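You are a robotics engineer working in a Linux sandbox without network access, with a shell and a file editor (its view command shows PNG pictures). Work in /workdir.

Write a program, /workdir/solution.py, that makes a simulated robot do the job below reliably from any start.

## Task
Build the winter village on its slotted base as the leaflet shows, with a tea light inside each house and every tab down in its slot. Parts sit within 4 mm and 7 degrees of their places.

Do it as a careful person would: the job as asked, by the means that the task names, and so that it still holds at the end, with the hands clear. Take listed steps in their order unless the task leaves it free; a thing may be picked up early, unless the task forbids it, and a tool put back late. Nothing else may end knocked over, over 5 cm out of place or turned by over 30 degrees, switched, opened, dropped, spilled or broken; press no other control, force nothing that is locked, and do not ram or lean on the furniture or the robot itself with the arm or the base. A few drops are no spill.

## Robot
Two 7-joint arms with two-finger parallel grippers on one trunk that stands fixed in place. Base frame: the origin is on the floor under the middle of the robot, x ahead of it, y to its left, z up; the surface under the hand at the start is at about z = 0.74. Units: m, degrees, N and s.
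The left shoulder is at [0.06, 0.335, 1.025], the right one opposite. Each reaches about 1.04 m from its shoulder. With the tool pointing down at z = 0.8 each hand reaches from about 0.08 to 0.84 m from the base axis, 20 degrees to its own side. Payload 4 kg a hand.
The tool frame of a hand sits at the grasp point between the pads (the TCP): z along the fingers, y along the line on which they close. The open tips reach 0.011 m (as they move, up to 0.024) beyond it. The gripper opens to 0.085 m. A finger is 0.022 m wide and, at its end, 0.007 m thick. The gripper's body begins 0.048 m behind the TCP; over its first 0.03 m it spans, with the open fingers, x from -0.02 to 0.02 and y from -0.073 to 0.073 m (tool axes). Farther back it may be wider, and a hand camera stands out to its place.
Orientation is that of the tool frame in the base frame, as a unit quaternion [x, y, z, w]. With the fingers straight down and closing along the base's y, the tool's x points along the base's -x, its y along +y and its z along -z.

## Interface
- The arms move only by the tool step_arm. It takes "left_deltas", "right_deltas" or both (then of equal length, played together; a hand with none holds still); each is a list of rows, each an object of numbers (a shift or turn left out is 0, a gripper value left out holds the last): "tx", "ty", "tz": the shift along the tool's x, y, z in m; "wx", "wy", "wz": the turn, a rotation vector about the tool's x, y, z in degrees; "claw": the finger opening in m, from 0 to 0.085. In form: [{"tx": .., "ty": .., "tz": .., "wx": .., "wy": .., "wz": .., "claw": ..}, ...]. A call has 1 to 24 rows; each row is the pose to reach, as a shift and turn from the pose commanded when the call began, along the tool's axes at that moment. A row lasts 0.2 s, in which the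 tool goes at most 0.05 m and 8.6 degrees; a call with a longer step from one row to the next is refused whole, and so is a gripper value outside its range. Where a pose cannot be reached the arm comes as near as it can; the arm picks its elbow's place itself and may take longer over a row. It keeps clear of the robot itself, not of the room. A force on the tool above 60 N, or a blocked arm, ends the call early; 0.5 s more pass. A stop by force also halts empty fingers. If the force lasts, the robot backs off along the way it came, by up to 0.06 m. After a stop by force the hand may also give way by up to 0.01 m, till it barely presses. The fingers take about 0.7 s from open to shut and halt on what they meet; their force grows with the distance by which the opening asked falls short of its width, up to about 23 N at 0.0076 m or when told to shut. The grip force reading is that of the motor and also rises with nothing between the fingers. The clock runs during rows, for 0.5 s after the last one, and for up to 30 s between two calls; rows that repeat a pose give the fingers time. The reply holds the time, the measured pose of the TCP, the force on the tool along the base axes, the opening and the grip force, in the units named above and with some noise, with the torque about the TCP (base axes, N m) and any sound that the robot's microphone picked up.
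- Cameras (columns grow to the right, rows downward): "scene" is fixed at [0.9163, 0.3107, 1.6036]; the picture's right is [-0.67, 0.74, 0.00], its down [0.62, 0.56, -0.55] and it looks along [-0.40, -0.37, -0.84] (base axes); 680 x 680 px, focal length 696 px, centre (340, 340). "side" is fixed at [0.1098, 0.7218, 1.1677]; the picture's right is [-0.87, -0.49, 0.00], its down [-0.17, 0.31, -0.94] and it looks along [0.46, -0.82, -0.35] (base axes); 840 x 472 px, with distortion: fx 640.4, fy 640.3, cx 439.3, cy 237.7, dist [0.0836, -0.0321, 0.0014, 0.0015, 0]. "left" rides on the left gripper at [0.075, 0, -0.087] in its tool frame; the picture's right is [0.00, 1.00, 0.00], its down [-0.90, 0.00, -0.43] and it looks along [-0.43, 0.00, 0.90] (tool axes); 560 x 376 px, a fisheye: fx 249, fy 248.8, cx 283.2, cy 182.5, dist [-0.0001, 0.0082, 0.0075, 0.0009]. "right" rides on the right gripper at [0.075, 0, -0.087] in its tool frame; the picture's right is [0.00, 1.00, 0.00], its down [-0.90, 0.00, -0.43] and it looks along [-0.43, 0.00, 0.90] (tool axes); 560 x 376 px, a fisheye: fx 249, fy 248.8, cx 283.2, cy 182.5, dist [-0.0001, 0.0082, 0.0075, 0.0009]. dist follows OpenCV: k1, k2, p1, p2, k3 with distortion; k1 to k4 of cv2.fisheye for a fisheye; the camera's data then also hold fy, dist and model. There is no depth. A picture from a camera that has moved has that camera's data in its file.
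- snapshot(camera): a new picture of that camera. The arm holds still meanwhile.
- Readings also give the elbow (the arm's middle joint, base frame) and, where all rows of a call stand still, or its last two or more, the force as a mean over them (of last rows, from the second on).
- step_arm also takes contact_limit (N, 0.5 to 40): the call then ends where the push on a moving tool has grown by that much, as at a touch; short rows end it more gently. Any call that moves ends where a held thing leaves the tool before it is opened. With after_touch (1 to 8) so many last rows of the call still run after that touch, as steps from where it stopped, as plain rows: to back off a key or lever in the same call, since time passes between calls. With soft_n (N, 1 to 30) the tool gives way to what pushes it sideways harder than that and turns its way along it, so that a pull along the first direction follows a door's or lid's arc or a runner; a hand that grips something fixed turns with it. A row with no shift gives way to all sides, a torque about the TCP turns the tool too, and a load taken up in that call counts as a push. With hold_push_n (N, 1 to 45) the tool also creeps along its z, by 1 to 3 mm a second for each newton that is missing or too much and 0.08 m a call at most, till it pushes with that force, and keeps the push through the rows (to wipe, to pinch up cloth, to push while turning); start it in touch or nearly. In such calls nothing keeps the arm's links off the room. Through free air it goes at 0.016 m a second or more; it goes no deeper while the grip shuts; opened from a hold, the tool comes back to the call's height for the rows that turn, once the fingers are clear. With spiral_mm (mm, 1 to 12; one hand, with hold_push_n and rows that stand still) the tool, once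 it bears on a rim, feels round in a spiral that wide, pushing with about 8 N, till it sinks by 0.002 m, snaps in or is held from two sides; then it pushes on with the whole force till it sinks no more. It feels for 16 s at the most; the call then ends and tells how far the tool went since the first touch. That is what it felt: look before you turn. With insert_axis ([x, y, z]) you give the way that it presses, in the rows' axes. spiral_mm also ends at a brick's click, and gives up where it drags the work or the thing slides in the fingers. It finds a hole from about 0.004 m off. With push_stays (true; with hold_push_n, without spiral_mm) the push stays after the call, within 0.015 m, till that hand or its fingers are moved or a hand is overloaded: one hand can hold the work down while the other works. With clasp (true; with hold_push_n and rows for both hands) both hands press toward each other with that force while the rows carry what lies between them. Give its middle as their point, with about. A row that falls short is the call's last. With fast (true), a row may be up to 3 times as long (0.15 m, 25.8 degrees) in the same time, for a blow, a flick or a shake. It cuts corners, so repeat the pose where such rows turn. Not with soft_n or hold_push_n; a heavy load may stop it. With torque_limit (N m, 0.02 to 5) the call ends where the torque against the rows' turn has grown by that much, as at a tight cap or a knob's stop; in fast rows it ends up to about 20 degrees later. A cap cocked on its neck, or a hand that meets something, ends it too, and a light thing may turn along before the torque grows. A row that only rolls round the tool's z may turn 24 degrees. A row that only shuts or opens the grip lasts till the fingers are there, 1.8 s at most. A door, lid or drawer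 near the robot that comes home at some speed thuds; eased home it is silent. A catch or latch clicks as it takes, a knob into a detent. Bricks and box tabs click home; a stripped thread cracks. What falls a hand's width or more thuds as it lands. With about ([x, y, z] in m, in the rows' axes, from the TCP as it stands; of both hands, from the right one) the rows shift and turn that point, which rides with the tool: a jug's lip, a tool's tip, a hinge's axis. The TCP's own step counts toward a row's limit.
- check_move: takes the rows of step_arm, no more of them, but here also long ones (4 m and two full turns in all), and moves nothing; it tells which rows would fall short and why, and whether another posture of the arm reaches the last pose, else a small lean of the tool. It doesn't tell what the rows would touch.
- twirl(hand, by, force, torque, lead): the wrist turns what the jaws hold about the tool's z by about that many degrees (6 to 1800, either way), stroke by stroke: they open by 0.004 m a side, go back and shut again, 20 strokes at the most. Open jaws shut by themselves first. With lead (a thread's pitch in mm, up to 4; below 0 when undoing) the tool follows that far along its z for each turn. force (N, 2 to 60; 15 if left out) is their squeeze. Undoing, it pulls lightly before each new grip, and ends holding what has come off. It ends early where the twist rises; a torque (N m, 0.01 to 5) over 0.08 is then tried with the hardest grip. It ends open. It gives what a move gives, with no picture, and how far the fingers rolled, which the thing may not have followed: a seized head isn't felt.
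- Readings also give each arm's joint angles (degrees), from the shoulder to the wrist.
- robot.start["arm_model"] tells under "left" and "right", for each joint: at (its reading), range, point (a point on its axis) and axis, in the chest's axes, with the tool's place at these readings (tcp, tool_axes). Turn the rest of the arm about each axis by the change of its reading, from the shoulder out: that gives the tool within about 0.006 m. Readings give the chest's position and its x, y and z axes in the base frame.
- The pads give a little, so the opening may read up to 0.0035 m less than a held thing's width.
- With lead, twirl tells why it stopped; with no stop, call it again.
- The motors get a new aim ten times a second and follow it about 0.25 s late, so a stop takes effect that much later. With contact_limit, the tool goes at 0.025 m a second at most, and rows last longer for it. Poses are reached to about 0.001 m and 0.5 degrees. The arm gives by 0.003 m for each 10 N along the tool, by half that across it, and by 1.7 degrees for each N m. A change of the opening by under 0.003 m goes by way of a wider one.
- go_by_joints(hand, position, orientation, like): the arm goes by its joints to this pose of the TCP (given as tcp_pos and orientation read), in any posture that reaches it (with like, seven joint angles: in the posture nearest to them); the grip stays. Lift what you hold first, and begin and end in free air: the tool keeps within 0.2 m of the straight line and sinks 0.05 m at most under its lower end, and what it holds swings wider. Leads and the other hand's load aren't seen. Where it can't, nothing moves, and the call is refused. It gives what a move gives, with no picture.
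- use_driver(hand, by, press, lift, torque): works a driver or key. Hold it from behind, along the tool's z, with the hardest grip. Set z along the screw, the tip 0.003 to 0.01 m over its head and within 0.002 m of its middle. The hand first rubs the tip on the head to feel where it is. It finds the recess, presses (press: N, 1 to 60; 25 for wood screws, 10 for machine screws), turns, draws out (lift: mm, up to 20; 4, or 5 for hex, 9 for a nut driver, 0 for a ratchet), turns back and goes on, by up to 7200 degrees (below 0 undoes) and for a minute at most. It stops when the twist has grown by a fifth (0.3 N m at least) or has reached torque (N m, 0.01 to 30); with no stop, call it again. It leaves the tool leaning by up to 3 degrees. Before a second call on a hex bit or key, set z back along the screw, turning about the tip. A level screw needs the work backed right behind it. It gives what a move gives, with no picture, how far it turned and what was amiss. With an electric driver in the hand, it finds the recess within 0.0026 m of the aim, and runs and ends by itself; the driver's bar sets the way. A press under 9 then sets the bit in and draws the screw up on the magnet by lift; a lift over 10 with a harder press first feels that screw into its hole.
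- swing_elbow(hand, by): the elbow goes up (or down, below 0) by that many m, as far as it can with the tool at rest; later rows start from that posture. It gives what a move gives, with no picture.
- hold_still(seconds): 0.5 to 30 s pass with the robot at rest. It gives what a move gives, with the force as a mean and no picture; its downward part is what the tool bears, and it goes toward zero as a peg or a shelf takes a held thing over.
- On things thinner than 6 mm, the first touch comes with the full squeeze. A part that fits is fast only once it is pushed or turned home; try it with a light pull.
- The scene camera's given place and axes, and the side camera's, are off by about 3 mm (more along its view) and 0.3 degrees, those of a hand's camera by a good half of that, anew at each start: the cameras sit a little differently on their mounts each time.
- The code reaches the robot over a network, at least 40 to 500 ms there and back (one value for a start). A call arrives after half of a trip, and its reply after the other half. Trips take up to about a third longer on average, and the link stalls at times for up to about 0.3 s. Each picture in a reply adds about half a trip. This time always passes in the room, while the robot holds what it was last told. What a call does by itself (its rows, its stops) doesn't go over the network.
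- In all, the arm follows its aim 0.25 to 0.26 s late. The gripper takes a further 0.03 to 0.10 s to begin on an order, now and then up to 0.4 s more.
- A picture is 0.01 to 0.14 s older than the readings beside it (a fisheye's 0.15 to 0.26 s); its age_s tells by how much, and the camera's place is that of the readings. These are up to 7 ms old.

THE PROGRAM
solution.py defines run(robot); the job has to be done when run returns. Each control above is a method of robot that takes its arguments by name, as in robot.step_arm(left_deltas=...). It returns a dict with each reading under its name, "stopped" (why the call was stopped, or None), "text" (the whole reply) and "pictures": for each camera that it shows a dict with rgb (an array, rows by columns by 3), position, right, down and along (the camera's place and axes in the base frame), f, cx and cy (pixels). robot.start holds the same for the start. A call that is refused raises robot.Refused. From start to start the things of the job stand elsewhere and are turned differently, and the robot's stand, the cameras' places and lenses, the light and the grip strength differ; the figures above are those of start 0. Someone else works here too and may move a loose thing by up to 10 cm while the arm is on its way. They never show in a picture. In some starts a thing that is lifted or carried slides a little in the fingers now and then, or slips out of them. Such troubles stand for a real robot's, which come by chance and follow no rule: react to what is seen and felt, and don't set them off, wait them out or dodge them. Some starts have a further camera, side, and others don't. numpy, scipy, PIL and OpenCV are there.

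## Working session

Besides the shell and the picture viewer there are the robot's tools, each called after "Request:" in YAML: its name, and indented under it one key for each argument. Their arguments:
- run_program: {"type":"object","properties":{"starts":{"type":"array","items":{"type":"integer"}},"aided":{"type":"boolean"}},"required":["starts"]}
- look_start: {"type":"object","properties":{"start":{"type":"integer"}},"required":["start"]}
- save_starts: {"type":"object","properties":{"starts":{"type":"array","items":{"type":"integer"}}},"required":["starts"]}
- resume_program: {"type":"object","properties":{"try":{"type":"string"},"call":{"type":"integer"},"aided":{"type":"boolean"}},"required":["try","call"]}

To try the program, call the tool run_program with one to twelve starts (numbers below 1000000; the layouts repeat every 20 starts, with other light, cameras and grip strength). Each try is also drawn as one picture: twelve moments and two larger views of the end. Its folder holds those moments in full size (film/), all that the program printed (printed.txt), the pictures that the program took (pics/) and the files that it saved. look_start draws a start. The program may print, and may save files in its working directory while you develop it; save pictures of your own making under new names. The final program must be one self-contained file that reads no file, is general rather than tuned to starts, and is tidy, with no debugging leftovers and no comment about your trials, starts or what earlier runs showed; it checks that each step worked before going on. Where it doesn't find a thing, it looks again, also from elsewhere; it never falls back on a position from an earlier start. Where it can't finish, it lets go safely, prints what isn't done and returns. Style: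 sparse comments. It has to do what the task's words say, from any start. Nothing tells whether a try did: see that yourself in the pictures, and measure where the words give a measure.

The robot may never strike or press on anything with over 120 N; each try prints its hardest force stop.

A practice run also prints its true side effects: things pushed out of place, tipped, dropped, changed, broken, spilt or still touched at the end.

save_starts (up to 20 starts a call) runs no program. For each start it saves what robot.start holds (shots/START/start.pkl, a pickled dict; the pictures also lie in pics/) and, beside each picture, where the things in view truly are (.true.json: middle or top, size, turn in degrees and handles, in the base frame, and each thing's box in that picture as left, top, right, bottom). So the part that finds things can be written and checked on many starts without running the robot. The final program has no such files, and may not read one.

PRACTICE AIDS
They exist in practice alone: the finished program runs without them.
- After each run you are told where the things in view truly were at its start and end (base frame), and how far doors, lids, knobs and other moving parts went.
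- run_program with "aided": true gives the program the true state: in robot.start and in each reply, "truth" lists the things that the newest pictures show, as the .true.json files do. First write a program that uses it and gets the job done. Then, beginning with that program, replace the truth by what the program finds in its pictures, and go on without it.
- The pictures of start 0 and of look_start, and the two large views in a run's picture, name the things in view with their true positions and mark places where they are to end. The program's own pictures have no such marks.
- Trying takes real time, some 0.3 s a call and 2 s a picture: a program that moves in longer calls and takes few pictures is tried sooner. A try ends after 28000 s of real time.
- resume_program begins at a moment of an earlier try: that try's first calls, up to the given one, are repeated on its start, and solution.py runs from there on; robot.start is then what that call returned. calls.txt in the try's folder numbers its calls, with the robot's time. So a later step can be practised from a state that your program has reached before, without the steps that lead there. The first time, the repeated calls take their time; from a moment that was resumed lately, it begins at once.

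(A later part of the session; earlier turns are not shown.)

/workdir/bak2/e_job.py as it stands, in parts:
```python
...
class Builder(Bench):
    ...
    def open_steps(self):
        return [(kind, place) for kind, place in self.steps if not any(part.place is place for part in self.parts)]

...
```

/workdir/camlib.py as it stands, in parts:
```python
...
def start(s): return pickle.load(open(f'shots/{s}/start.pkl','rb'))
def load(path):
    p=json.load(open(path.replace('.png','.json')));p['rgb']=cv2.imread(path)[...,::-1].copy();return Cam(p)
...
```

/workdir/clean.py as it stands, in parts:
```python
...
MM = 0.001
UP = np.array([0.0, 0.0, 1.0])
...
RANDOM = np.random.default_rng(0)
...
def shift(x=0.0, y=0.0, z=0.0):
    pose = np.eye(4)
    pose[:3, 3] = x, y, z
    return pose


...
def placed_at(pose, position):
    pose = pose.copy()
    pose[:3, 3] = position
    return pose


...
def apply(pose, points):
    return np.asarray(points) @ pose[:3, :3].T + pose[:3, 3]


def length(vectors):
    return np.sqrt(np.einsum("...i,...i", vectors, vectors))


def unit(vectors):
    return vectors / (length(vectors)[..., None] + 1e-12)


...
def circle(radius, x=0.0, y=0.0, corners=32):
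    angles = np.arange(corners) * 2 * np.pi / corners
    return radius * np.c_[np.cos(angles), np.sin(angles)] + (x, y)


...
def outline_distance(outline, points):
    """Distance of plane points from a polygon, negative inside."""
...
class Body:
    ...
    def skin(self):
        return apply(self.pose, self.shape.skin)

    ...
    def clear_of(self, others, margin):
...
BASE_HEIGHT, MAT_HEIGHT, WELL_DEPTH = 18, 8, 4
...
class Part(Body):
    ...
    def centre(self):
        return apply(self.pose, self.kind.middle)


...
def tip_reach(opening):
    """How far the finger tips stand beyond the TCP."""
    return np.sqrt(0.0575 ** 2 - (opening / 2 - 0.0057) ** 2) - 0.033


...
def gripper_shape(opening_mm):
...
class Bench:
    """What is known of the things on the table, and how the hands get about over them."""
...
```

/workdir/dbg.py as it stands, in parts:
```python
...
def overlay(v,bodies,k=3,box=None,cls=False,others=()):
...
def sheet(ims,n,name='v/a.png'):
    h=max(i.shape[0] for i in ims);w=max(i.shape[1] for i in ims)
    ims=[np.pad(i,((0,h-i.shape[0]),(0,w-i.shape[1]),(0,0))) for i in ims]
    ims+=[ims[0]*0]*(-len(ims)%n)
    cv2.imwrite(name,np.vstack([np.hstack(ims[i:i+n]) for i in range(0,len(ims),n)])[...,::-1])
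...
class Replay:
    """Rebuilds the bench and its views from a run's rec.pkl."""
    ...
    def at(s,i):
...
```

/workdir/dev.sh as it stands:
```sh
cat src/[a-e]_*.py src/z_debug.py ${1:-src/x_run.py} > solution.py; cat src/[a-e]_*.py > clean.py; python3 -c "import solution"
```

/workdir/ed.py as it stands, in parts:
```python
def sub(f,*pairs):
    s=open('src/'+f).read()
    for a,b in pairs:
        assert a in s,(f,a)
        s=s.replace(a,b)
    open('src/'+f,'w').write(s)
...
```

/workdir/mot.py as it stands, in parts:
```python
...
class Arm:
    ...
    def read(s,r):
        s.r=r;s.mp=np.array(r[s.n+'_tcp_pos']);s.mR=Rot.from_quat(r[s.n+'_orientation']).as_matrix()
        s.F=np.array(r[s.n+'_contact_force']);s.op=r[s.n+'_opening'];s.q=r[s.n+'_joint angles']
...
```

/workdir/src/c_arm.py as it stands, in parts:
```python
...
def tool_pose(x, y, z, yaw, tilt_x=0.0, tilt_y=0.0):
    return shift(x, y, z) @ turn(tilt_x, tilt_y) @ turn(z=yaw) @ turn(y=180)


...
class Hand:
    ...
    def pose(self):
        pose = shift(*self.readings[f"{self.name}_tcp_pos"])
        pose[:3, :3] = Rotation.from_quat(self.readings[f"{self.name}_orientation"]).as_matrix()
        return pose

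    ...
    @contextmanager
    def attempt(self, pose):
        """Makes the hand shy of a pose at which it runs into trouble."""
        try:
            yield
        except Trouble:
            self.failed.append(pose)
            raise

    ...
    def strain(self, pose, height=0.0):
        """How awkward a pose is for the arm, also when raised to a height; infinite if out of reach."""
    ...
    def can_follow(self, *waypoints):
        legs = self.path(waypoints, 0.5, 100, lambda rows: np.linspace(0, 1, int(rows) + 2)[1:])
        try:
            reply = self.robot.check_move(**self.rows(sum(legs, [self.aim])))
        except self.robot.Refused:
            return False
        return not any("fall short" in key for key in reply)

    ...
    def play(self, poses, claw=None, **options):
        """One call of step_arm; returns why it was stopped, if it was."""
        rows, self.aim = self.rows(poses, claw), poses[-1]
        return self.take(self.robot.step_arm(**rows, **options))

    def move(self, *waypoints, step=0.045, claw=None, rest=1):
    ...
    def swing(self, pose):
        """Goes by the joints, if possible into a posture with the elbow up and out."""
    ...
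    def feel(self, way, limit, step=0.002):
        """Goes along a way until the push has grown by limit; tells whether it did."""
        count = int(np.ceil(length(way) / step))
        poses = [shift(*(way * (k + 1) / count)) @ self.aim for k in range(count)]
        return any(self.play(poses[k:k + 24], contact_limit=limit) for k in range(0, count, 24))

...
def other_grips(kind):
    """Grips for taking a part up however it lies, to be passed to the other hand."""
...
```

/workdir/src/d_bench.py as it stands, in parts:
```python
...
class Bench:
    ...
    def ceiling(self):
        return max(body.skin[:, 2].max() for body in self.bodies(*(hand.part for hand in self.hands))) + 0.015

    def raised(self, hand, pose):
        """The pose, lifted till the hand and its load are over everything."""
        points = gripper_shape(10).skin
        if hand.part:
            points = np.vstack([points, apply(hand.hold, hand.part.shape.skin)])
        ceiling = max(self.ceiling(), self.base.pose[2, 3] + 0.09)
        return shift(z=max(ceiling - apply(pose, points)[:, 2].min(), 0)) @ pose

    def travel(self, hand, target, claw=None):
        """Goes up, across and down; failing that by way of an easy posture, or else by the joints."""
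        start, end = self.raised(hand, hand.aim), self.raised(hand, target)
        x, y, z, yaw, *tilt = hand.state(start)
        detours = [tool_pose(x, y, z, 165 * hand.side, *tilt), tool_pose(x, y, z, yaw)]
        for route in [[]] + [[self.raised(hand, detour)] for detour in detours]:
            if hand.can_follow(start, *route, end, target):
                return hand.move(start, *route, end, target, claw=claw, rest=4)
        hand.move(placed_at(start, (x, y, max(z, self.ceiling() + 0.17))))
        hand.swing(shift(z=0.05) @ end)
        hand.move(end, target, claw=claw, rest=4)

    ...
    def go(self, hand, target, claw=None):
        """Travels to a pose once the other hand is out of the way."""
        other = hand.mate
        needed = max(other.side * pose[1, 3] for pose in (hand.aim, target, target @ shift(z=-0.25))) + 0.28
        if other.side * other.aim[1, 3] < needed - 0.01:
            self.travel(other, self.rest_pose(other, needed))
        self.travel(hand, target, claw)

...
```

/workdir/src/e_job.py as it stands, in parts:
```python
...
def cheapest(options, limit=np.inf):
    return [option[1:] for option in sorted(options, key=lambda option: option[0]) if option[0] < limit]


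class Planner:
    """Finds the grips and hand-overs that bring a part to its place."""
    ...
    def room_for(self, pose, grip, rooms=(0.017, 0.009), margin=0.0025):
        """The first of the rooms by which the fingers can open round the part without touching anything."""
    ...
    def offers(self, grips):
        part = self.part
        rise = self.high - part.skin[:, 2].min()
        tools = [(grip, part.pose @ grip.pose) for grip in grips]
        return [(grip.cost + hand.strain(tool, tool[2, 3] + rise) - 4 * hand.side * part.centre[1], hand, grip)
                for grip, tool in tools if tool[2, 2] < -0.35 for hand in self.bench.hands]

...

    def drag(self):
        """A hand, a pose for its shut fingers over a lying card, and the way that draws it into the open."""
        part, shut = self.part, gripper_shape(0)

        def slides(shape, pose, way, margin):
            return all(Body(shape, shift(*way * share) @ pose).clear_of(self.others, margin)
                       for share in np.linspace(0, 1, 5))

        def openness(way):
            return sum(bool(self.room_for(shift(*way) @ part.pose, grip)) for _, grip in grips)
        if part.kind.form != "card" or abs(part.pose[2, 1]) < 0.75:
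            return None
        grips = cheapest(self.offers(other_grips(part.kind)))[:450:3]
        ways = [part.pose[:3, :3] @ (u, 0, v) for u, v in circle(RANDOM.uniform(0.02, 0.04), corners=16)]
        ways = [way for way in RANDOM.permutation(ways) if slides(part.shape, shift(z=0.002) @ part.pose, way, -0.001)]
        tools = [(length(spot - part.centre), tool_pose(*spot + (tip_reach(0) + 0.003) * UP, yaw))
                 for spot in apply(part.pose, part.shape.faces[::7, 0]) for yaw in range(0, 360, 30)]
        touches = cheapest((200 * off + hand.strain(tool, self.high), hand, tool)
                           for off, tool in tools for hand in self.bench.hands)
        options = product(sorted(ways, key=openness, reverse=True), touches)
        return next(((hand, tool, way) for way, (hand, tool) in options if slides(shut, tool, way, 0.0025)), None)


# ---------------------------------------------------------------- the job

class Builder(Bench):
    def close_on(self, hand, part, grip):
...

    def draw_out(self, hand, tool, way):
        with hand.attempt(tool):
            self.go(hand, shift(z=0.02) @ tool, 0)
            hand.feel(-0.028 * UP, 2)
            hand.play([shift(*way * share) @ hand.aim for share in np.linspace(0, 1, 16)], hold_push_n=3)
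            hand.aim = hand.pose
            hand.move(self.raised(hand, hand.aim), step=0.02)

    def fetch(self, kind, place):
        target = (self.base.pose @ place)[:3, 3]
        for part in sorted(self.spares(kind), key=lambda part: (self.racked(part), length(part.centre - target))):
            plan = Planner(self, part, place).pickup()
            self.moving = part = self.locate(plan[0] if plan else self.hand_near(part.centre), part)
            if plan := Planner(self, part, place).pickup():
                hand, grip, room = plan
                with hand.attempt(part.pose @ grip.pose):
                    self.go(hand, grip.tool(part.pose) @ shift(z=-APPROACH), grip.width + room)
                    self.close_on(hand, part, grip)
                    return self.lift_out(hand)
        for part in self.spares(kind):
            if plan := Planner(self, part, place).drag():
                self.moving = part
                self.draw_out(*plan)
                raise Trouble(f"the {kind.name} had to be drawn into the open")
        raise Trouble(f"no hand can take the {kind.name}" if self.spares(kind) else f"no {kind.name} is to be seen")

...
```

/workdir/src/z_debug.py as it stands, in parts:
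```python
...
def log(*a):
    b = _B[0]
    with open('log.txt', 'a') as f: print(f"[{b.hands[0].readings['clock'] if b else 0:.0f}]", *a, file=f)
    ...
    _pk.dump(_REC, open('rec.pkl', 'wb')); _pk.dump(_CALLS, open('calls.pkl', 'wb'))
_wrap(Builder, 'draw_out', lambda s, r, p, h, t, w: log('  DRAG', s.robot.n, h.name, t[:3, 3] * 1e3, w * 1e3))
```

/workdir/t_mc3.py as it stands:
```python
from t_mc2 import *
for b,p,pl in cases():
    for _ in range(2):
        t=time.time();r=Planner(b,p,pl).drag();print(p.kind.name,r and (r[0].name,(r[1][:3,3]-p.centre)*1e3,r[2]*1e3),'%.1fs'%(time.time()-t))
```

Request:
run_program:
  starts: [1,3,6,16]
  aided: true

```text
start 1: the program ran to its end; ended at 2191 s after 1097 calls; force stops 0; side effects: none; picture: runs/021_start1/film.png
truly, at the start (base frame, m): blue gable wall middle [0.511, 0.36, 0.783], turned -90.0 degrees; blue side wall middle [0.451, -0.18, 0.772], turned -90.0 degrees; blue gable wall middle [0.391, -0.08, 0.783], turned -90.0 degrees; blue side wall middle [0.511, 0.46, 0.772], turned -90.0 degrees; blue chimney roof middle [0.285, 0.0, 0.771], turned -90.0 degrees; battery tea light middle [0.28, -0.147, 0.764], turned -31.0 degrees; teal gable wall middle [0.452, -0.08, 0.794], turned -90.0 degrees; teal side wall middle [0.391, 0.36, 0.781], turned -90.0 degrees; teal gable wall middle [0.512, -0.18, 0.794], turned -90.0 degrees; teal side wall middle [0.391, 0.46, 0.781], turned -90.0 degrees; teal chimney roof middle [0.26, 0.446, 0.774], turned 80.0 degrees; battery tea light middle [0.211, 0.028, 0.76], turned -141.0 degrees; tall fir foot middle [0.512, -0.08, 0.788], turned -90.0 degrees; tall fir crown middle [0.45, 0.36, 0.792], turned -90.0 degrees; short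 fir foot middle [0.451, 0.46, 0.778], turned -90.0 degrees; short fir crown middle [0.39, -0.18, 0.78], turned -90.0 degrees
truly, at the end (base frame, m): blue gable wall middle [0.433, 0.192, 0.79], turned -90.0 degrees; blue side wall middle [0.451, -0.18, 0.772], turned -90.0 degrees; blue gable wall middle [0.48, 0.192, 0.79], turned -90.0 degrees; blue side wall middle [0.511, 0.46, 0.772], turned -90.0 degrees; blue chimney roof middle [0.285, 0.0, 0.771], turned -90.0 degrees; battery tea light middle [0.28, -0.147, 0.764], turned -31.0 degrees; teal gable wall middle [0.454, -0.08, 0.794], turned -90.0 degrees; teal side wall middle [0.393, 0.36, 0.781], turned -90.0 degrees; teal gable wall middle [0.514, -0.18, 0.794], turned -90.0 degrees; teal side wall middle [0.393, 0.46, 0.781], turned -90.0 degrees; teal chimney roof middle [0.26, 0.446, 0.774], turned 80.0 degrees; battery tea light middle [0.21, 0.028, 0.76], turned -141.0 degrees; tall fir foot middle [0.455, 0.02, 0.795], turned -90.0 degrees; tall fir crown middle [0.455, 0.02, 0.81], turned 0.0 degrees; short fir foot middle [0.447, 0.262, 0.785], turned -90.0 degrees; short fir crown middle [0.447, 0.262, 0.798], turned 0.0 degrees
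Setback: the blue gable wall slipped out of the fingers.
Setback: the blue gable wall had to be drawn into the open.
Setback: the blue gable wall slipped out of the fingers.
Setback: the short fir foot slipped out of the fingers.
Setback: the tall fir foot slipped out of the fingers.
Setback: the tall fir foot had to be drawn into the open.
Setback: the right arm finds no way to where it is needed.
Setback: the right arm finds no way to where it is needed.
Setback: the right arm finds no way to where it is needed.
Setback: the short fir crown slipped out of the fingers.
Setback: the short fir crown had to be drawn into the open.
Setback: the tall fir crown slipped out of the fingers.
Setback: the fence slipped out of the fingers.
Setback: the fence had to be drawn into the open.
Setback: the bear slipped out of the fingers.
Setback: the bear had to be drawn into the open.
The village is built.

start 3: the program ran to its end; ended at 4243 s after 1354 calls; force stops 0; side effects: none; picture: runs/021_start3/film.png
truly, at the start (base frame, m): blue gable wall middle [0.511, 0.31, 0.783], turned -90.0 degrees; blue side wall middle [0.451, -0.23, 0.772], turned -90.0 degrees; blue gable wall middle [0.391, -0.13, 0.783], turned -90.0 degrees; blue side wall middle [0.511, 0.41, 0.772], turned -90.0 degrees; blue chimney roof middle [0.239, 0.028, 0.769], turned 22.0 degrees; battery tea light middle [0.285, -0.142, 0.764], turned 11.0 degrees; teal gable wall middle [0.452, -0.13, 0.794], turned -90.0 degrees; teal side wall middle [0.391, 0.31, 0.781], turned -90.0 degrees; teal gable wall middle [0.512, -0.23, 0.794], turned -90.0 degrees; teal side wall middle [0.391, 0.41, 0.781], turned -90.0 degrees; teal chimney roof middle [0.274, 0.193, 0.774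], turned 150.0 degrees; battery tea light middle [0.283, 0.305, 0.764], turned -21.0 degrees; tall fir foot middle [0.512, -0.13, 0.788], turned -90.0 degrees; tall fir crown middle [0.45, 0.31, 0.792], turned -90.0 degrees; short fir foot middle [0.451, 0.41, 0.778], turned -90.0 degrees; short fir crown middle [0.39, -0.23, 0.78], turned -90.0 degrees
truly, at the end (base frame, m): blue gable wall middle [0.434, 0.143, 0.79], turned -90.0 degrees; blue side wall middle [0.451, -0.23, 0.772], turned -90.0 degrees; blue gable wall middle [0.481, 0.142, 0.79], turned -90.0 degrees; blue side wall middle [0.511, 0.41, 0.772], turned -90.0 degrees; blue chimney roof middle [0.238, 0.028, 0.767], turned 19.0 degrees; battery tea light middle [0.285, -0.142, 0.764], turned 11.0 degrees; teal gable wall middle [0.453, -0.13, 0.794], turned -90.0 degrees; teal side wall middle [0.387, 0.31, 0.781], turned -90.0 degrees; teal gable wall middle [0.513, -0.23, 0.794], turned -90.0 degrees; teal side wall middle [0.392, 0.41, 0.781], turned -90.0 degrees; teal chimney roof middle [0.274, 0.193, 0.774], turned 150.0 degrees; battery tea light middle [0.283, 0.305, 0.764], turned -21.0 degrees; tall fir foot middle [0.512, -0.13, 0.788], turned -90.0 degrees; tall fir crown middle [0.45, 0.31, 0.792], turned -90.0 degrees; short fir foot middle [0.407, 0.334, 0.771], turned -75.0 degrees; short fir crown middle [0.39, -0.23, 0.78], turned -90.0 degrees
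Setback: the blue gable wall slipped out of the fingers.
Setback: the blue gable wall had to be drawn into the open.
Setback: the short fir foot slipped out of the fingers.
Setback: no hand can take the short fir foot.
Setback: no hand can take the short fir foot.
Setback: no hand can take the short fir foot.
Setback: no hand can take the short fir foot.
Setback: no hand can take the short fir foot.
Setback: no hand can take the short fir foot.
Setback: no hand can take the short fir foot.
Setback: no hand can take the short fir foot.
Setback: no hand can take the short fir foot.
Setback: no hand can take the short fir foot.
Setback: no hand can take the short fir foot.
Setback: no hand can take the short fir foot.
Setback: no hand can take the short fir foot.
Setback: no hand can take the short fir foot.
Setback: no hand can take the short fir foot.
Setback: no hand can take the short fir foot.
Setback: no hand can take the short fir foot.
Setback: no hand can take the short fir foot.
Setback: no hand can take the short fir foot.
Setback: no hand can take the short fir foot.
Setback: no hand can take the short fir foot.
Setback: no hand can take the short fir foot.
Setback: no hand can take the short fir foot.
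Setback: no hand can take the short fir foot.
Setback: no hand can take the short fir foot.
Setback: no hand can take the short fir foot.
Setback: no hand can take the short fir foot.
Setback: no hand can take the short fir foot.
Setback: no hand can take the short fir foot.
Setback: no hand can take the short fir foot.
Setback: no hand can take the short fir foot.
Setback: no hand can take the short fir foot.
Setback: no hand can take the short fir foot.
Setback: no hand can take the short fir foot.
Not in place: short fir foot, tall fir foot, short fir crown, tall fir crown, fence, bear.

start 6: the program ran to its end; ended at 2191 s after 1368 calls; force stops 0; side effects: none; picture: runs/021_start6/film.png
truly, at the start (base frame, m): blue gable wall middle [0.561, 0.31, 0.783], turned -90.0 degrees; blue side wall middle [0.501, -0.23, 0.772], turned -90.0 degrees; blue gable wall middle [0.441, -0.13, 0.783], turned -90.0 degrees; blue side wall middle [0.561, 0.41, 0.772], turned -90.0 degrees; blue chimney roof middle [0.353, 0.035, 0.771], turned -43.0 degrees; battery tea light middle [0.36, 0.224, 0.764], turned 121.0 degrees; teal gable wall middle [0.502, -0.13, 0.794], turned -90.0 degrees; teal side wall middle [0.441, 0.31, 0.781], turned -90.0 degrees; teal gable wall middle [0.562, -0.23, 0.794], turned -90.0 degrees; teal side wall middle [0.441, 0.41, 0.781], turned -90.0 degrees; teal chimney roof middle [0.284, 0.207, 0.774], turned 103.0 degrees; battery tea light middle [0.26, 0.022, 0.76], turned -144.0 degrees; tall fir foot middle [0.562, -0.13, 0.788], turned -90.0 degrees; tall fir crown middle [0.5, 0.31, 0.792], turned -90.0 degrees; short fir foot middle [0.501, 0.41, 0.778], turned -90.0 degrees; short fir crown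 middle [0.44, -0.23, 0.78], turned -90.0 degrees
truly, at the end (base frame, m): blue gable wall middle [0.531, 0.142, 0.79], turned -90.0 degrees; blue side wall middle [0.501, -0.23, 0.772], turned -90.0 degrees; blue gable wall middle [0.483, 0.142, 0.79], turned -90.0 degrees; blue side wall middle [0.561, 0.41, 0.772], turned -90.0 degrees; blue chimney roof middle [0.353, 0.035, 0.771], turned -43.0 degrees; battery tea light middle [0.36, 0.224, 0.764], turned 121.0 degrees; teal gable wall middle [0.496, -0.13, 0.794], turned -90.0 degrees; teal side wall middle [0.442, 0.31, 0.781], turned -90.0 degrees; teal gable wall middle [0.562, -0.23, 0.794], turned -90.0 degrees; teal side wall middle [0.442, 0.41, 0.781], turned -90.0 degrees; teal chimney roof middle [0.284, 0.207, 0.774], turned 103.0 degrees; battery tea light middle [0.26, 0.022, 0.76], turned -144.0 degrees; tall fir foot middle [0.497, -0.084, 0.756], turned -98.0 degrees; tall fir crown middle [0.5, 0.31, 0.792], turned -90.0 degrees; short fir foot middle [0.497, 0.212, 0.785], turned 90.0 degrees; short fir crown middle [0.44, -0.23, 0.78], turned -90.0 degrees
Setback: the blue gable wall slipped out of the fingers.
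Setback: the short fir foot slipped out of the fingers.
Setback: the short fir foot had to be drawn into the open.
Setback: the tall fir foot slipped out of the fingers.
Setback: no hand can take the tall fir foot.
Setback: no hand can take the tall fir foot.
Setback: no hand can take the tall fir foot.
Setback: no hand can take the tall fir foot.
Setback: no hand can take the tall fir foot.
Setback: no hand can take the tall fir foot.
Setback: no hand can take the tall fir foot.
Setback: no hand can take the tall fir foot.
Setback: no hand can take the tall fir foot.
Setback: no hand can take the tall fir foot.
Setback: no hand can take the tall fir foot.
Setback: no hand can take the tall fir foot.
Setback: no hand can take the tall fir foot.
Setback: no hand can take the tall fir foot.
Setback: no hand can take the tall fir foot.
Setback: no hand can take the tall fir foot.
Setback: no hand can take the tall fir foot.
Setback: no hand can take the tall fir foot.
Setback: no hand can take the tall fir foot.
Setback: no hand can take the tall fir foot.
Setback: no hand can take the tall fir foot.
Setback: no hand can take the tall fir foot.
Setback: no hand can take the tall fir foot.
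Setback: no hand can take the tall fir foot.
Setback: no hand can take the tall fir foot.
Setback: no hand can take the tall fir foot.
Setback: no hand can take the tall fir foot.
Setback: no hand can take the tall fir foot.
Setback: no hand can take the tall fir foot.
Setback: no hand can take the tall fir foot.
Setback: no hand can take the tall fir foot.
Setback: no hand can take the tall fir foot.
Setback: no hand can take the tall fir foot.
Setback: no hand can take the tall fir foot.
Not in place: tall fir foot, short fir crown, tall fir crown, fence, bear.

start 16: the program ran to its end; ended at 3451 s after 1718 calls; force stops 0; side effects: none; picture: runs/021_start16/film.png
truly, at the start (base frame, m): blue gable wall middle [0.611, 0.26, 0.783], turned -90.0 degrees; blue side wall middle [0.551, -0.28, 0.772], turned -90.0 degrees; blue gable wall middle [0.492, -0.18, 0.783], turned -90.0 degrees; blue side wall middle [0.611, 0.36, 0.772], turned -90.0 degrees; blue chimney roof middle [0.337, -0.052, 0.771], turned 142.0 degrees; battery tea light middle [0.647, 0.061, 0.764], turned -128.0 degrees; teal gable wall middle [0.552, -0.18, 0.794], turned -90.0 degrees; teal side wall middle [0.491, 0.26, 0.781], turned -90.0 degrees; teal gable wall middle [0.612, -0.28, 0.794], turned -90.0 degrees; teal side wall middle [0.491, 0.36, 0.781], turned -90.0 degrees; teal chimney roof middle [0.376, 0.351, 0.774], turned 80.0 degrees; battery tea light middle [0.376, -0.225, 0.764], turned -27.0 degrees; tall fir foot middle [0.612, -0.18, 0.788], turned -90.0 degrees; tall fir crown middle [0.55, 0.26, 0.792], turned -90.0 degrees; short fir foot middle [0.551, 0.36, 0.778], turned -90.0 degrees; short fir crown middle [0.49, -0.28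, 0.78], turned -90.0 degrees
truly, at the end (base frame, m): blue gable wall middle [0.534, 0.092, 0.79], turned -90.0 degrees; blue side wall middle [0.551, -0.28, 0.772], turned -90.0 degrees; blue gable wall middle [0.581, 0.092, 0.79], turned -89.0 degrees; blue side wall middle [0.611, 0.36, 0.772], turned -90.0 degrees; blue chimney roof middle [0.337, -0.052, 0.771], turned 142.0 degrees; battery tea light middle [0.647, 0.061, 0.764], turned -128.0 degrees; teal gable wall middle [0.554, -0.18, 0.794], turned -90.0 degrees; teal side wall middle [0.493, 0.26, 0.781], turned -90.0 degrees; teal gable wall middle [0.614, -0.28, 0.794], turned -90.0 degrees; teal side wall middle [0.493, 0.36, 0.781], turned -90.0 degrees; teal chimney roof middle [0.376, 0.351, 0.774], turned 80.0 degrees; battery tea light middle [0.376, -0.225, 0.764], turned -27.0 degrees; tall fir foot middle [0.555, -0.08, 0.795], turned -90.0 degrees; tall fir crown middle [0.556, -0.081, 0.81], turned -180.0 degrees; short fir foot middle [0.547, 0.162, 0.785], turned 90.0 degrees; short fir crown middle [0.547, 0.162, 0.798], turned -180.0 degrees
Setback: the blue gable wall slipped out of the fingers.
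Setback: the blue gable wall had to be drawn into the open.
Setback: the blue gable wall slipped out of the fingers.
Setback: the right arm finds no way to where it is needed.
Setback: the short fir foot slipped out of the fingers.
Setback: no short fir foot is to be seen.
Setback: the left arm finds no way to where it is needed.
Setback: the left arm finds no way to where it is needed.
Setback: the left arm finds no way to where it is needed.
Setback: the right arm finds no way to where it is needed.
Setback: the right arm did not get there: out of reach.
Setback: the left arm finds no way to where it is needed.
Setback: the left arm finds no way to where it is needed.
Setback: the left arm finds no way to where it is needed.
Setback: the right arm finds no way to where it is needed.
Setback: the right arm did not get there: out of reach.
Setback: no short fir foot is to be seen.
Setback: the tall fir foot slipped out of the fingers.
Setback: the short fir crown slipped out of the fingers.
Setback: the tall fir crown slipped out of the fingers.
Setback: the fence slipped out of the fingers.
Setback: the fence had to be drawn into the open.
Setback: the bear slipped out of the fingers.
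Setback: the bear had to be drawn into the open.
The village is built.
```

```bash
cd /workdir; for r in 1 3 6 16; do echo == $r; grep -E -A1 "DRAG|BEFORE.*True" runs/021_start$r/log.txt | grep -E "DRAG|BEFORE|loose" | cut -c1-90; done; grep -h -m2 "BEFORE.*False" runs/021_start*/log.txt | cut -c1-100; grep -h -B3 "finds no way" runs/021_start1/log.txt | cut -c1-330 | head -8
python - <<'E'
from dbg import *
ims=[]
for run,name in (('021_start3','short fir foot'),('021_start6','tall fir foot')):
    R=Replay(run);I=[i for i,d in enumerate(R.rec) if d['why']=='look_at' and any(p[0]==name for p in d['parts'])][-2:]
    for i in I:
        v=R.at(i);p=[p for p in R.b.parts if p.kind.name==name][0];ims.append(overlay(v,[p],2,(p.centre,90),others=R.b.parts))
sheet(ims,4)
E
```

```text
== 1
[290]   BEFORE blue gable wall [365.58 148.2  768.06] tilt 2 True
[319]   DRAG 147 left [366.45 141.18 793.85] [-38.96  -7.27   1.23]
[818]   BEFORE tall fir foot [384.87  94.37 767.37] tilt 1 True
[848]   DRAG 406 left [385.75  97.38 793.04] [-26.13 -14.44   0.6 ]
[868]   loose 420 [('0.83', [367, 84, 769], 'truth-est [ 0.65 -0.4  -1.65] tilt 90/89')] 3
[1228]   BEFORE short fir crown [303.64 168.13 749.42] tilt 1 True
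[1266]   DRAG 637 right [301.13 166.17 775.17] [-21.03   2.03   0.36]
[1287]   loose 651 [('0.85', [303, 168, 749], 'truth-est [-0.02 -0.25 -0.19] tilt 90/90'),
[1658]   BEFORE fence [329.87  56.24 749.37] tilt 1 True
[1681]   DRAG 850 right [328.49  65.8  777.93] [-17.79  33.61  -0.82]
[1702]   loose 864 [('0.82', [330, 56, 749], ''), ('0.45', [390, -73, 766], '')] 2s
[1955]   BEFORE bear [299.47 155.92 749.86] tilt 3 True
[1992]   DRAG 993 right [304.14 157.91 778.42] [-21.42 -18.46   1.17]
[2013]   loose 1007 [('0.80', [299, 156, 749], ''), ('0.47', [427, 99, 779], '')] 4s
== 3
[281]   BEFORE blue gable wall [416.77 248.42 763.06] tilt 25 True
[312]   DRAG 146 left [426.1  237.19 797.23] [  4.05 -21.53  10.09]
[331]   loose 160 [('0.81', [420, 245, 765], 'truth-est [ 0.24 -0.37  0.49] tilt 87/87')] 
== 6
[381]   BEFORE short fir foot [424.59 204.33 768.26] tilt 3 True
[416]   DRAG 218 right [425.06 201.31 797.06] [-14.41  22.93  -1.07]
[431]   loose 231 [('0.83', [414, 221, 767], 'truth-est [ 0.94 -0.67 -0.5 ] tilt 90/90')] 
== 16
[290]   BEFORE blue gable wall [504.52 128.81 768.05] tilt 1 True
[314]   DRAG 140 right [501.99 122.22 793.82] [-15.58 -18.4    0.22]
[332]   loose 153 [('0.80', [495, 117, 768], 'truth-est [ 0.17 -0.09 -0.86] tilt 90/90')] 
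[2883]   BEFORE fence [381.53  17.79 750.24] tilt 1 True
[2926]   DRAG 1469 left [382.13  14.65 775.91] [ 21.11 -13.16   0.15]
[2945]   loose 1482 [('0.81', [382, 18, 750], ''), ('0.48', [285, 236, 768], '')] 3s
[3204]   BEFORE bear [403.79 251.17 756.39] tilt 15 True
[3233]   DRAG 1608 left [404.46 256.11 785.28] [ 24.06 -20.2    6.7 ]
[3251]   loose 1621 [('0.79', [404, 251, 756], ''), ('0.41', [517, 187, 773], '')] 3s
[605]   BEFORE short fir foot [406.97 333.9  771.79] tilt 48 False
[707]   BEFORE short fir foot [407.01 333.94 771.58] tilt 48 False
[631]   BEFORE tall fir foot [496.4  -84.18 755.74] tilt 16 False
[672]   BEFORE tall fir foot [496.1  -84.23 755.87] tilt 17 False
[975]   check_move 473 {'right hand would fall short': 'row 4 (row 4: joint 7 at its end (1 is at the shoulder); short by 0.023 m and 80.0 degrees; another posture of the arm reaches the last pose)'}
[977] REFUSED 475 go_by_joints it found no way there; nothing moved
[977] REFUSED 476 go_by_joints it found no way there; nothing moved
[977] TROUBLE in swing call 476 : the right arm finds no way to where it is needed
--
[981]   check_move 481 {'right hand would fall short': 'row 4 (row 4: joint 7 at its end (1 is at the shoulder); short by 0.025 m and 80.0 degrees; another posture of the arm reaches the last pose)'}
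[982] REFUSED 483 go_by_joints it found no way there; nothing moved
[982] REFUSED 484 go_by_joints it found no way there; nothing moved
```

View /workdir/v/a.png

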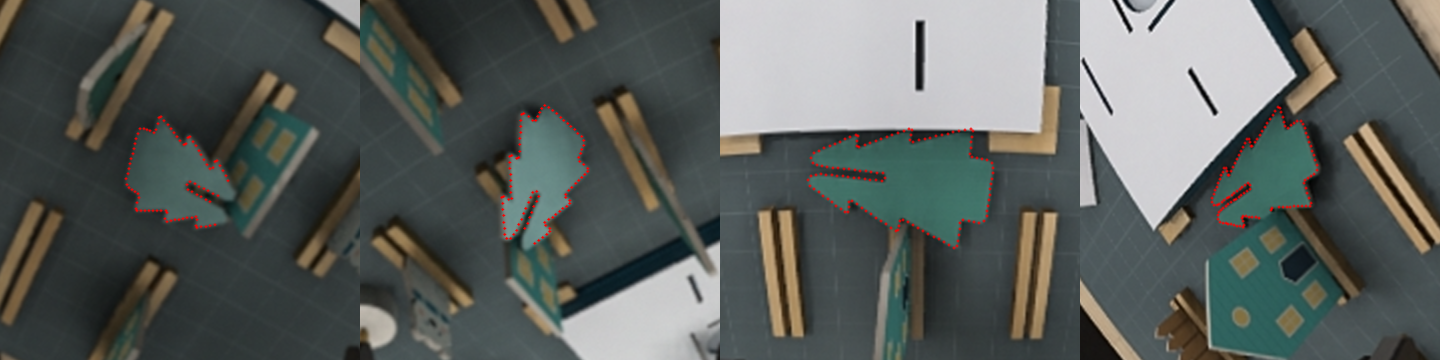

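```bash
cd /workdir; sed -n '/STEP short fir foot/,/STEP tall fir foot/p' runs/021_start16/log.txt | sed -E "s/\(1 is at the shoulder\)//; s/hand would fall short//; s/another posture of the arm reaches the last pose/AP/; s/truth-est//g" | grep -v "REFUSED" | cut -c1-150 | awk 'NR<=52'; sed -n '/STEP short fir foot/,/STEP tall fir foot/p' runs/021_start16/log.txt | grep -E "closed|hand over|placed" | cut -c1-130
```

```text
[613] STEP short fir foot call 278
[623]   update short fir foot 0.63 [ 0.1 -0.4 -0.1 -0.7 -0.1 -0.1]  [ 0.14 -0.39 -0.72] tilt 3/4
[636]   closed left call 289 cost 0.0 w 3.0/2.9  [90.  0.  4.] [-0.1  0.   0.2  0.   0.1  0. ]
[643]   stopped 294 practice drop
[643]   note 294 {'heard': 'thud'}
[649] TROUBLE in inspect call 294 : the short fir foot slipped out of the fingers
[674]   loose 308 [] 0s
[715]   loose 333 [('0.54', [408, 78, 764], ' [ 0.43 -0.2   1.51] tilt 105/105')] 3s
[740]   close 344 [('0.49', [408, 78, 766], ' [-0.23  0.28 -0.28] tilt 105/105')] 2s
[763]   loose 357 [('0.58', [408, 76, 766], ' [-0.34  1.94  0.24] tilt 105/107')] 1s
[778]   close 366 [('0.52', [408, 78, 766], ' [ 0.37 -0.23  0.17] tilt 105/105')] 2s
[824]   loose 391 [('0.56', [410, 78, 766], ' [-1.54  0.38 -0.13] tilt 105/103')] 4s
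[850]   close 402 [('0.51', [408, 78, 766], ' [ 0.44 -0.24  0.37] tilt 105/105')] 3s
[867]   update short fir foot 0.54 [ 0.3  0.  -0.1  0.1 -0.2  0. ]  [ 0.28 -0.25  0.3 ] tilt 105/105
[867]   close 408 [('0.55', [408, 77, 766], ' [-0.03  0.78 -0.06] tilt 105/105')] 2s
[880]   closed left call 412 cost 1.2 w 3.0/2.9  [174.  -3.   4.] [ 0.1  0.   0.1 -0.  -0.1  0. ]
[890]   inspect [ 0.8  0.   0.2  0.  -0.2 -0. ] 0.62
[890]   hand over
[898]   check_move 422 {'left ': 'row 2, 3 (row 2: joint 6, 7 at its end ; short by 0.03 m and 40.0 degrees; AP)'}
[898]   check_move 423 {'left ': 'row 3, 4 (row 3: joint 6, 7 at its end ; short by 0.021 m and 30.0 degrees; AP)'}
[898]   check_move 424 {'left ': 'row 2, 3 (row 2: joint 6, 7 at its end ; short by 0.03 m and 40.0 degrees; AP)'}
[901] TROUBLE in swing call 427 : the left arm finds no way to where it is needed
[912]   inspect [ 0.1 -0.  -0.   0.  -0.2  0. ] 0.61
[912]   hand over
[919]   check_move 438 {'left ': 'row 2, 3 (row 2: joint 6, 7 at its end ; short by 0.03 m and 40.0 degrees; AP)'}
[919]   check_move 439 {'left ': 'row 3, 4 (row 3: joint 6, 7 at its end ; short by 0.021 m and 30.0 degrees; AP)'}
[919]   check_move 440 {'left ': 'row 2, 3 (row 2: joint 6, 7 at its end ; short by 0.03 m and 40.0 degrees; AP)'}
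[922] TROUBLE in swing call 443 : the left arm finds no way to where it is needed
[934]   inspect [ 0.1  0.   0.5  0.  -0.2 -0. ] 0.58
[934]   hand over
[941]   check_move 454 {'left ': 'row 2, 3 (row 2: joint 6, 7 at its end ; short by 0.03 m and 40.0 degrees; AP)'}
[941]   check_move 455 {'left ': 'row 3, 4 (row 3: joint 6, 7 at its end ; short by 0.021 m and 30.0 degrees; AP)'}
[941]   check_move 456 {'left ': 'row 2, 3 (row 2: joint 6, 7 at its end ; short by 0.03 m and 40.0 degrees; AP)'}
[944] TROUBLE in swing call 459 : the left arm finds no way to where it is needed
[949]   PUT DOWN
[958]   feel  -> 
[969] REVIEW 470
[985]   placed blue gable wall 0.79 [-0.1 -0.  -0.9 -0.3  0.2 -0. ]  [ 0.68 -0.62 -0.04] tilt 0/0
[985]   placed blue gable wall 0.82 [ 0.2 -0.1 -1.1 -0.3 -0.1  0.6]  [0.62 0.17 0.17] tilt 0/0
[985] STEP short fir foot call 482
[1000]   loose 491 [('0.56', [383, 114, 766], ' [-0.39 -0.35  0.57] tilt 99/100')] 3s
[1027]   close 504 [('0.46', [383, 115, 767], ' [-0.01 -0.57  0.3 ] tilt 99/99')] 2s
[1074]   loose 530 [('0.49', [382, 115, 765], ' [ 0.74 -0.99  2.48] tilt 99/103')] 3s
[1098]   close 540 [('0.52', [383, 114, 766], ' [ 0.07 -0.46  0.52] tilt 99/99')] 2s
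[1121]   update short fir foot 0.52 [-0.2  0.6  0.6  0.   0.6  2.1]  [ 0.85 -0.27  0.69] tilt 99/99
[1121]   close 551 [('0.53', [382, 114, 766], ' [ 0.91 -0.16  0.74] tilt 99/100')] 1s
[1126]   check_move 554 {'right ': 'row 3, 4 (row 3: the arm would meet the other arm; short by 0.017 m and 14.0 degrees; no clear posture reaches the
[1126]   check_move 555 {'right ': 'row 4, 5 (row 4: the arm would meet the other arm; short by 0.016 m and 20.0 degrees; no clear posture reaches the
[1126]   check_move 556 {'right ': 'row 4, 5 (row 4: the arm would meet the other arm; short by 0.013 m and 13.0 degrees; no clear posture reaches the
[1129] TROUBLE in swing call 559 : the right arm finds no way to where it is needed
[1134]   note 563 {'right hand out of reach, approached as far as the arm can': 'row 2 (row 2: joint 6 at its end ; short by 0.009 m and 0.0 degrees)'
[1149]   loose 572 [('0.46', [551, -152, 833], ' [-168.46  265.88  -66.17] tilt 99/42'), ('0.42', [608, -247, 802], ' [-224.71  361.37  -35.46] tilt 9
[636]   closed left call 289 cost 0.0 w 3.0/2.9  [90.  0.  4.] [-0.1  0.   0.2  0.   0.1  0. ]
[880]   closed left call 412 cost 1.2 w 3.0/2.9  [174.  -3.   4.] [ 0.1  0.   0.1 -0.  -0.1  0. ]
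[890]   hand over
[912]   hand over
[934]   hand over
[985]   placed blue gable wall 0.79 [-0.1 -0.  -0.9 -0.3  0.2 -0. ] truth-est [ 0.68 -0.62 -0.04] tilt 0/0
[985]   placed blue gable wall 0.82 [ 0.2 -0.1 -1.1 -0.3 -0.1  0.6] truth-est [0.62 0.17 0.17] tilt 0/0
[1433]   closed left call 712 cost 1.2 w 3.0/2.8  [150.   5.   8.] [ 0.2 -0.   1.1 -0.  -0.3 -0. ]
[1445]   hand over
[1467]   hand over
[1489]   hand over
[1541]   placed blue gable wall 0.78 [ 0.5  0.3 -1.  -0.3 -0.  -0.3] truth-est [ 0.95 -0.97  0.07] tilt 0/0
[1541]   placed blue gable wall 0.82 [ 0.5  0.1 -1.3 -0.2 -0.2  0.3] truth-est [ 0.8  -0.08  0.39] tilt 0/0
[2052]   closed left call 1050 cost 1.2 w 3.0/2.8  [150.   4.   8.] [0.1 0.  0.5 0.  0.3 0. ]
[2063]   hand over
[2101]   closed right call 1071 cost 1.5 w 3.0/2.6  [-100.   55.   14.] [-1.1  0.   0.   0.  -0.2  0. ]
[2172]   placed short fir foot 0.57 [ 0.7 -0.5  0.7 -0.5 -0.2  0.2] truth-est [ 0.35  0.23 -1.56] tilt 0/1
```

```bash
cd /workdir; cat > t_nw.py <<'E'
import pickle,re,glob
for d in sorted(glob.glob('runs/019_*')+glob.glob('runs/021_*')+glob.glob('runs/015_*')):
    C=pickle.load(open(d+'/calls.pkl','rb'));L=open(d+'/log.txt').read().split('\n');last=None
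    for i,l in enumerate(L):
        if m:=re.search(r'swing call (\d+) : the (\w+)',l):
            c=[c for c in C if c[0]<int(m[1]) and c[1]==m[2]][-1]
            cm=[re.sub(r".*short': '|\(1 is at the shoulder\)|of the arm reaches the last pose",'',x)[:100] for x in L[i-6:i] if 'check_move' in x]
            key=(c[7],cm[0][:30])
            if key!=last: print(d[5:],m[1],m[2][0],c[3],[round(a) for a in c[5]],c[7][-5:-3],cm[0])
            last=key
E
python t_nw.py; python - <<'E'
import pickle
s=pickle.load(open('shots/0/start.pkl','rb'))
for h in 'left','right': print(s['arm_model'][h]['range'],s['arm_model'][h]['at'])
E
cat fk.py
```

```text
015_start41 2047 r [0.3538, 0.12, 1.0541] [28, 54, -87, 60, -123, -105, 88] ['seat', 'go'] row 2, 3 (row 2: joint 6, 7 at its end ; short by 0.005 m and 5.0 degrees; another posture )'}
015_start41 2063 r [0.355, 0.1202, 1.0547] [28, 55, -88, 59, -122, -106, 89] ['seat', 'go'] row 2, 3 (row 2: joint 7 at its end ; short by 0.005 m and 6.0 degrees; another posture )'}
015_start44 328 r [0.4187, -0.0181, 1.0235] [-38, 23, -75, 135, 22, -14, 148] ['inspect', 'go'] row 4 (row 4: joint 6, 7 at its end ; short by 0.008 m and 90.0 degrees; another posture )'}
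015_start51 1210 r [0.4224, -0.0229, 1.034] [-46, 57, -90, 125, 28, 9, 148] ['inspect', 'go'] row 4 (row 4: joint 6, 7 at its end ; short by 0.008 m and 86.0 degrees; another posture )'}
[[-175.0, 175.0], [-126.0, 126.0], [-175.0, 175.0], [2.0, 145.0], [-175.0, 175.0], [-117.0, 117.0], [-175.0, 175.0]] [-2.32, 13.25, -30.65, 88.6, 6.82, 80.03, 151.14]
[[-175.0, 175.0], [-126.0, 126.0], [-175.0, 175.0], [2.0, 145.0], [-175.0, 175.0], [-117.0, 117.0], [-175.0, 175.0]] [-26.92, 31.88, -67.75, 80.01, 29.33, 87.07, 141.03]
from dbg import *
S=pickle.load(open('shots/0/start.pkl','rb'))
def fk(name,q):
    m=S['arm_model'][name];T=np.eye(4);pts=[]
    for a,p,ax,x in zip(m['at'],m['point'],m['axis'],q):
        pts.append(apply(T,p));T=T@shift(*p)@turn(*(np.array(ax)*(x-a)))@shift(*-np.array(p))
    pts.append(apply(T,m['tcp']))
    return np.array(pts)+S['chest position']Traceback (most recent call last):
  File "/workdir/t_nw.py", line 3, in <module>
    C=pickle.load(open(d+'/calls.pkl','rb'));L=open(d+'/log.txt').read().split('\n');last=None
                  ~~~~^^^^^^^^^^^^^^^^^^^^^
FileNotFoundError: [Errno 2] No such file or directory: 'runs/015_start56/calls.pkl'
```

```bash
cd /workdir; sed -i "s/+glob.glob('runs\/015_\*')//" t_nw.py; python t_nw.py
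```

```text
019_start29 533 r [0.4131, -0.017, 1.0264] [-38, 21, -75, 136, 21, -16, 149] ['inspect', 'go'] row 4 (row 4: joint 6, 7 at its end ; short by 0.006 m and 90.0 degrees; another posture )'}
019_start33 367 r [0.4182, -0.0193, 1.0284] [-40, 23, -77, 134, 22, -12, 148] ['inspect', 'go'] row 4 (row 4: joint 7 at its end ; short by 0.011 m and 91.0 degrees; another posture )'}
021_start1 476 r [0.4181, -0.017, 1.0263] [-38, 21, -76, 134, 19, -12, 148] ['inspect', 'go'] row 4 (row 4: joint 7 at its end ; short by 0.014 m and 83.0 degrees; another posture )'}
021_start16 250 r [0.411, -0.0211, 1.0249] [-40, 22, -78, 136, 20, -14, 149] ['inspect', 'go'] row 4 (row 4: joint 7 at its end ; short by 0.009 m and 98.0 degrees; another posture )'}
021_start16 427 l [0.4548, 0.0604, 1.0272] [75, 58, 106, 81, 121, -108, -165] ['hand_over', 'go'] row 2, 3 (row 2: joint 6, 7 at its end ; short by 0.03 m and 40.0 degrees; another posture )'}
021_start16 559 r [0.4286, 0.0973, 1.0264] [53, 56, -13, 26, 24, 117, 5] ['fetch', 'go'] row 3, 4 (row 3: the arm would meet the other arm; short by 0.017 m and 14.0 degrees; no clear postu
021_start16 727 l [0.4548, 0.0598, 1.0266] [76, 56, 104, 81, 122, -106, -166] ['hand_over', 'go'] row 2, 3 (row 2: joint 6, 7 at its end ; short by 0.015 m and 14.0 degrees; another posture )'}
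021_start16 857 r [0.3389, -0.0323, 1.0289] [0, 34, -78, 91, 33, 82, 70] ['fetch', 'go'] row 2, 3 (row 2: the arm would meet the other arm; short by 0.013 m and 4.0 degrees; no clear postur
```

```bash
cd /workdir; cat ed.py; cat > e1.py <<'E'
from ed import *
s=open('src/e_job.py').read()
a=s.index('    def drag(self):');z=s.index('\n\n# ---------------------------------------------------------------- the job')
s=s[:a]+'''    def slides(self, shape, pose, way, margin):
        return all(Body(shape, shift(*way * share) @ pose).clear_of(self.others, margin)
                   for share in np.linspace(0, 1, 5))

    def touches(self, way):
        """Hands with poses for their shut fingers, just over a card or behind its edge, to move it along a way."""
        part, options = self.part, []
        low = part.skin[:, 2].min() + 0.001
        spots = part.kind.middle + RANDOM.uniform(-0.06, 0.06, (600, 3)) * (1, 0, 1)
        gaps = [outline_distance(part.kind.outline, (spots + step @ part.pose[:3, :3])[:, ::2] / MM)
                for step in (0 * way, way)]
        for (x, y, z), before, after in zip(apply(part.pose, spots), *gaps):
            if before < -5 or 13 < before < 18 and after < -3:
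                cost = 200 * length(np.cross((x, y, z) - part.centre, unit(way))) + 4 * (before < 0)
                tools = [tool_pose(x, y, max(z, low) + tip_reach(0) + 0.004, yaw) for yaw in range(0, 360, 30)]
                options += [(cost + hand.strain(tool, self.high), hand, tool)
                            for hand, tool in product(self.bench.hands, tools)]
        return cheapest(options)

    def nudge(self):
        """A hand, its first pose and the way along which it pushes a lying card into the open."""
        def promise(way):
            room = sum(bool(self.room_for(shift(*way) @ part.pose, grip)) for _, grip in grips)
            free = self.slides(part.shape, shift(z=0.002) @ part.pose, way, -0.001)
            return (1 + free * (3 + room)) * RANDOM.uniform()
        part = self.part
        if part.kind.form != "card" or abs(part.pose[2, 1]) < 0.4:
            return None
        grips = cheapest(self.offers(other_grips(part.kind)))[:450:3]
        ways = sorted((part.pose[:3, :3] @ (u, 0, v) for u, v in circle(0.035, corners=16)), key=promise, reverse=True)
        return next(((hand, tool, way) for way in ways for hand, tool in self.touches(way)
                     if self.slides(gripper_shape(0), tool, way, 0.002)), None)
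'''+s[z:]
a=s.index('    def draw_out(');z=s.index('    def fetch(')
s=s[:a]+'''    def push(self, hand, tool, way):
        with hand.attempt(tool):
            self.go(hand, shift(z=0.02) @ tool, 0)
            hand.feel(-0.028 * UP, 2)
            poses = [shift(*way * share) @ hand.aim for share in np.linspace(0, 1, 18)]
            hand.play(poses, hold_push_n=2, contact_limit=6)
            hand.aim = hand.pose
            hand.move(shift(*0.002 * UP - way / 20) @ hand.aim, self.raised(hand, hand.aim), step=0.02)

'''+s[z:]
s=s.replace('.drag():','.nudge():').replace('self.draw_out(','self.push(').replace('had to be drawn into','had to be pushed into')
open('src/e_job.py','w').write(s)
sub('z_debug.py',("'draw_out'","'push'"))
sub('c_arm.py',('''    def attempt(self, pose):''','''    def attempt(self, pose, weight=1):'''),('''            self.failed.append(pose)
''','''            self.failed += [pose] * weight
'''))
sub('d_bench.py',('''        hand.move(placed_at(start, (x, y, max(z, self.ceiling() + 0.17))))
        hand.swing(shift(z=0.05) @ end)
''','''        high = placed_at(start, (x, y, max(z, self.ceiling() + 0.17)))
        aside = shift(y=hand.side * max(0.15 - hand.side * y, 0)) @ high
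        hand.move(high, aside if hand.can_follow(high, aside) else high)
        with hand.attempt(target, 3):
            hand.swing(shift(z=0.05) @ end)
'''))
E
python e1.py; sh dev.sh; sed -i 's/\.drag()/.nudge()/' t_mc3.py; cat >> t_mc3.py <<'E'
for run,name in (('021_start3','short fir foot'),('021_start6','tall fir foot')):
    Q=Replay(run);Q.at([i for i,d in enumerate(Q.rec) if d['why']=='look_at' and any(p[0]==name for p in d['parts'])][-1]);b=Q.b
    p=[p for p in b.parts if p.kind.name==name][0]
    for _ in range(2):
        t=time.time();r=Planner(b,p,b.steps[12][1]).nudge();print(p.kind.name,r and (r[0].name,(r[1][:3,3]-p.centre)*1e3,r[2]*1e3),'%.1fs'%(time.time()-t))
E
python t_mc3.py
```

```text
def sub(f,*pairs):
    s=open('src/'+f).read()
    for a,b in pairs:
        assert a in s,(f,a)
        s=s.replace(a,b)
    open('src/'+f,'w').write(s)
def between(f,a,b,new):
    s=open('src/'+f).read();i=s.index(a);j=s.index(b,i+1) if b else len(s)
    open('src/'+f,'w').write(s[:i]+new+s[j:])
tall fir foot ('right', array([ 9.66, -0.06, 28.22]), array([-35.  ,   0.22,   0.  ])) 7.2s
tall fir foot ('right', array([ 9.79,  0.28, 28.22]), array([-35.  ,   0.22,   0.  ])) 6.8s
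short fir foot ('left', array([28.77, -6.29, 20.58]), array([-24.93,  20.58,  13.41])) 11.8s
short fir foot ('right', array([-2.18,  4.53, 29.96]), array([-14.78,  29.54,  11.58])) 11.4s
short fir crown ('right', array([-10.84,  -2.58,  28.22]), array([-34.17,  -7.56,  -0.  ])) 9.2s
short fir crown ('right', array([-12.65,  -1.72,  28.22]), array([-34.17,  -7.56,  -0.  ])) 8.6s
tall fir crown ('left', array([ 0.48,  3.29, 29.05]), array([-0.93, 33.9 ,  8.66])) 8.9s
tall fir crown ('left', array([ 2.31,  6.86, 29.94]), array([12.53, 31.7 ,  7.94])) 8.7s
short fir foot ('left', array([ 9.93, 36.95,  6.9 ]), array([ -0.18, -33.57,   9.9 ])) 16.0s
short fir foot ('left', array([ 6.81, -8.12, 23.28]), array([  9.18, -33.78,  -0.04])) 15.5s
tall fir foot ('right', array([ 51.97, -26.94,  35.86]), array([-21.6 ,  26.46,  -7.63])) 9.8s
tall fir foot ('left', array([-13.53,  -4.98,  29.73]), array([-17.18, -29.25,   8.61])) 9.8s
```

```bash
cd /workdir; cat > e1.py <<'E'
from ed import *
sub('e_job.py',('''        low = part.skin[:, 2].min() + 0.001
''','''        low = part.skin[:, 2].min() + 0.001
        # The mat holds a flat card better than a finger tip on top of it does.
        draggable = part.centre[2] > self.bench.mat.pose[2, 3] + (5 - BASE_HEIGHT) * MM
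'''),('if before < -5 or 13','if draggable and before < -5 or 13'))
E
python e1.py; cat > src/x_drag.py <<'E'
_DROP = 0.999; _SEED = 3
_open = Bench.open_steps
Bench.open_steps = lambda s: [st for st in _open(s) if 'foot' in st[0].name or 'blue gable' in st[0].name or 'fence' in st[0].name]
_pickup, _drag = Planner.pickup, Planner.nudge
def _p(s):
    if abs(s.part.pose[2, 1]) > .8 and not _T.get(('drag', len(s.bench.open_steps()))): return None
    return _pickup(s)
def _q(s):
    _T['drag', len(s.bench.open_steps())] = 1; r = _drag(s)
    log('  BEFORE', s.part.kind.name, s.part.centre * 1e3, 'tilt %.0f' % np.degrees(np.arccos(abs(s.part.pose[2, 1]))), bool(r)); return r
Planner.pickup, Planner.nudge = _p, _q
ROUNDS = 2
print = log
E
sh dev.sh src/x_drag.py
```

```text
(no output)
```

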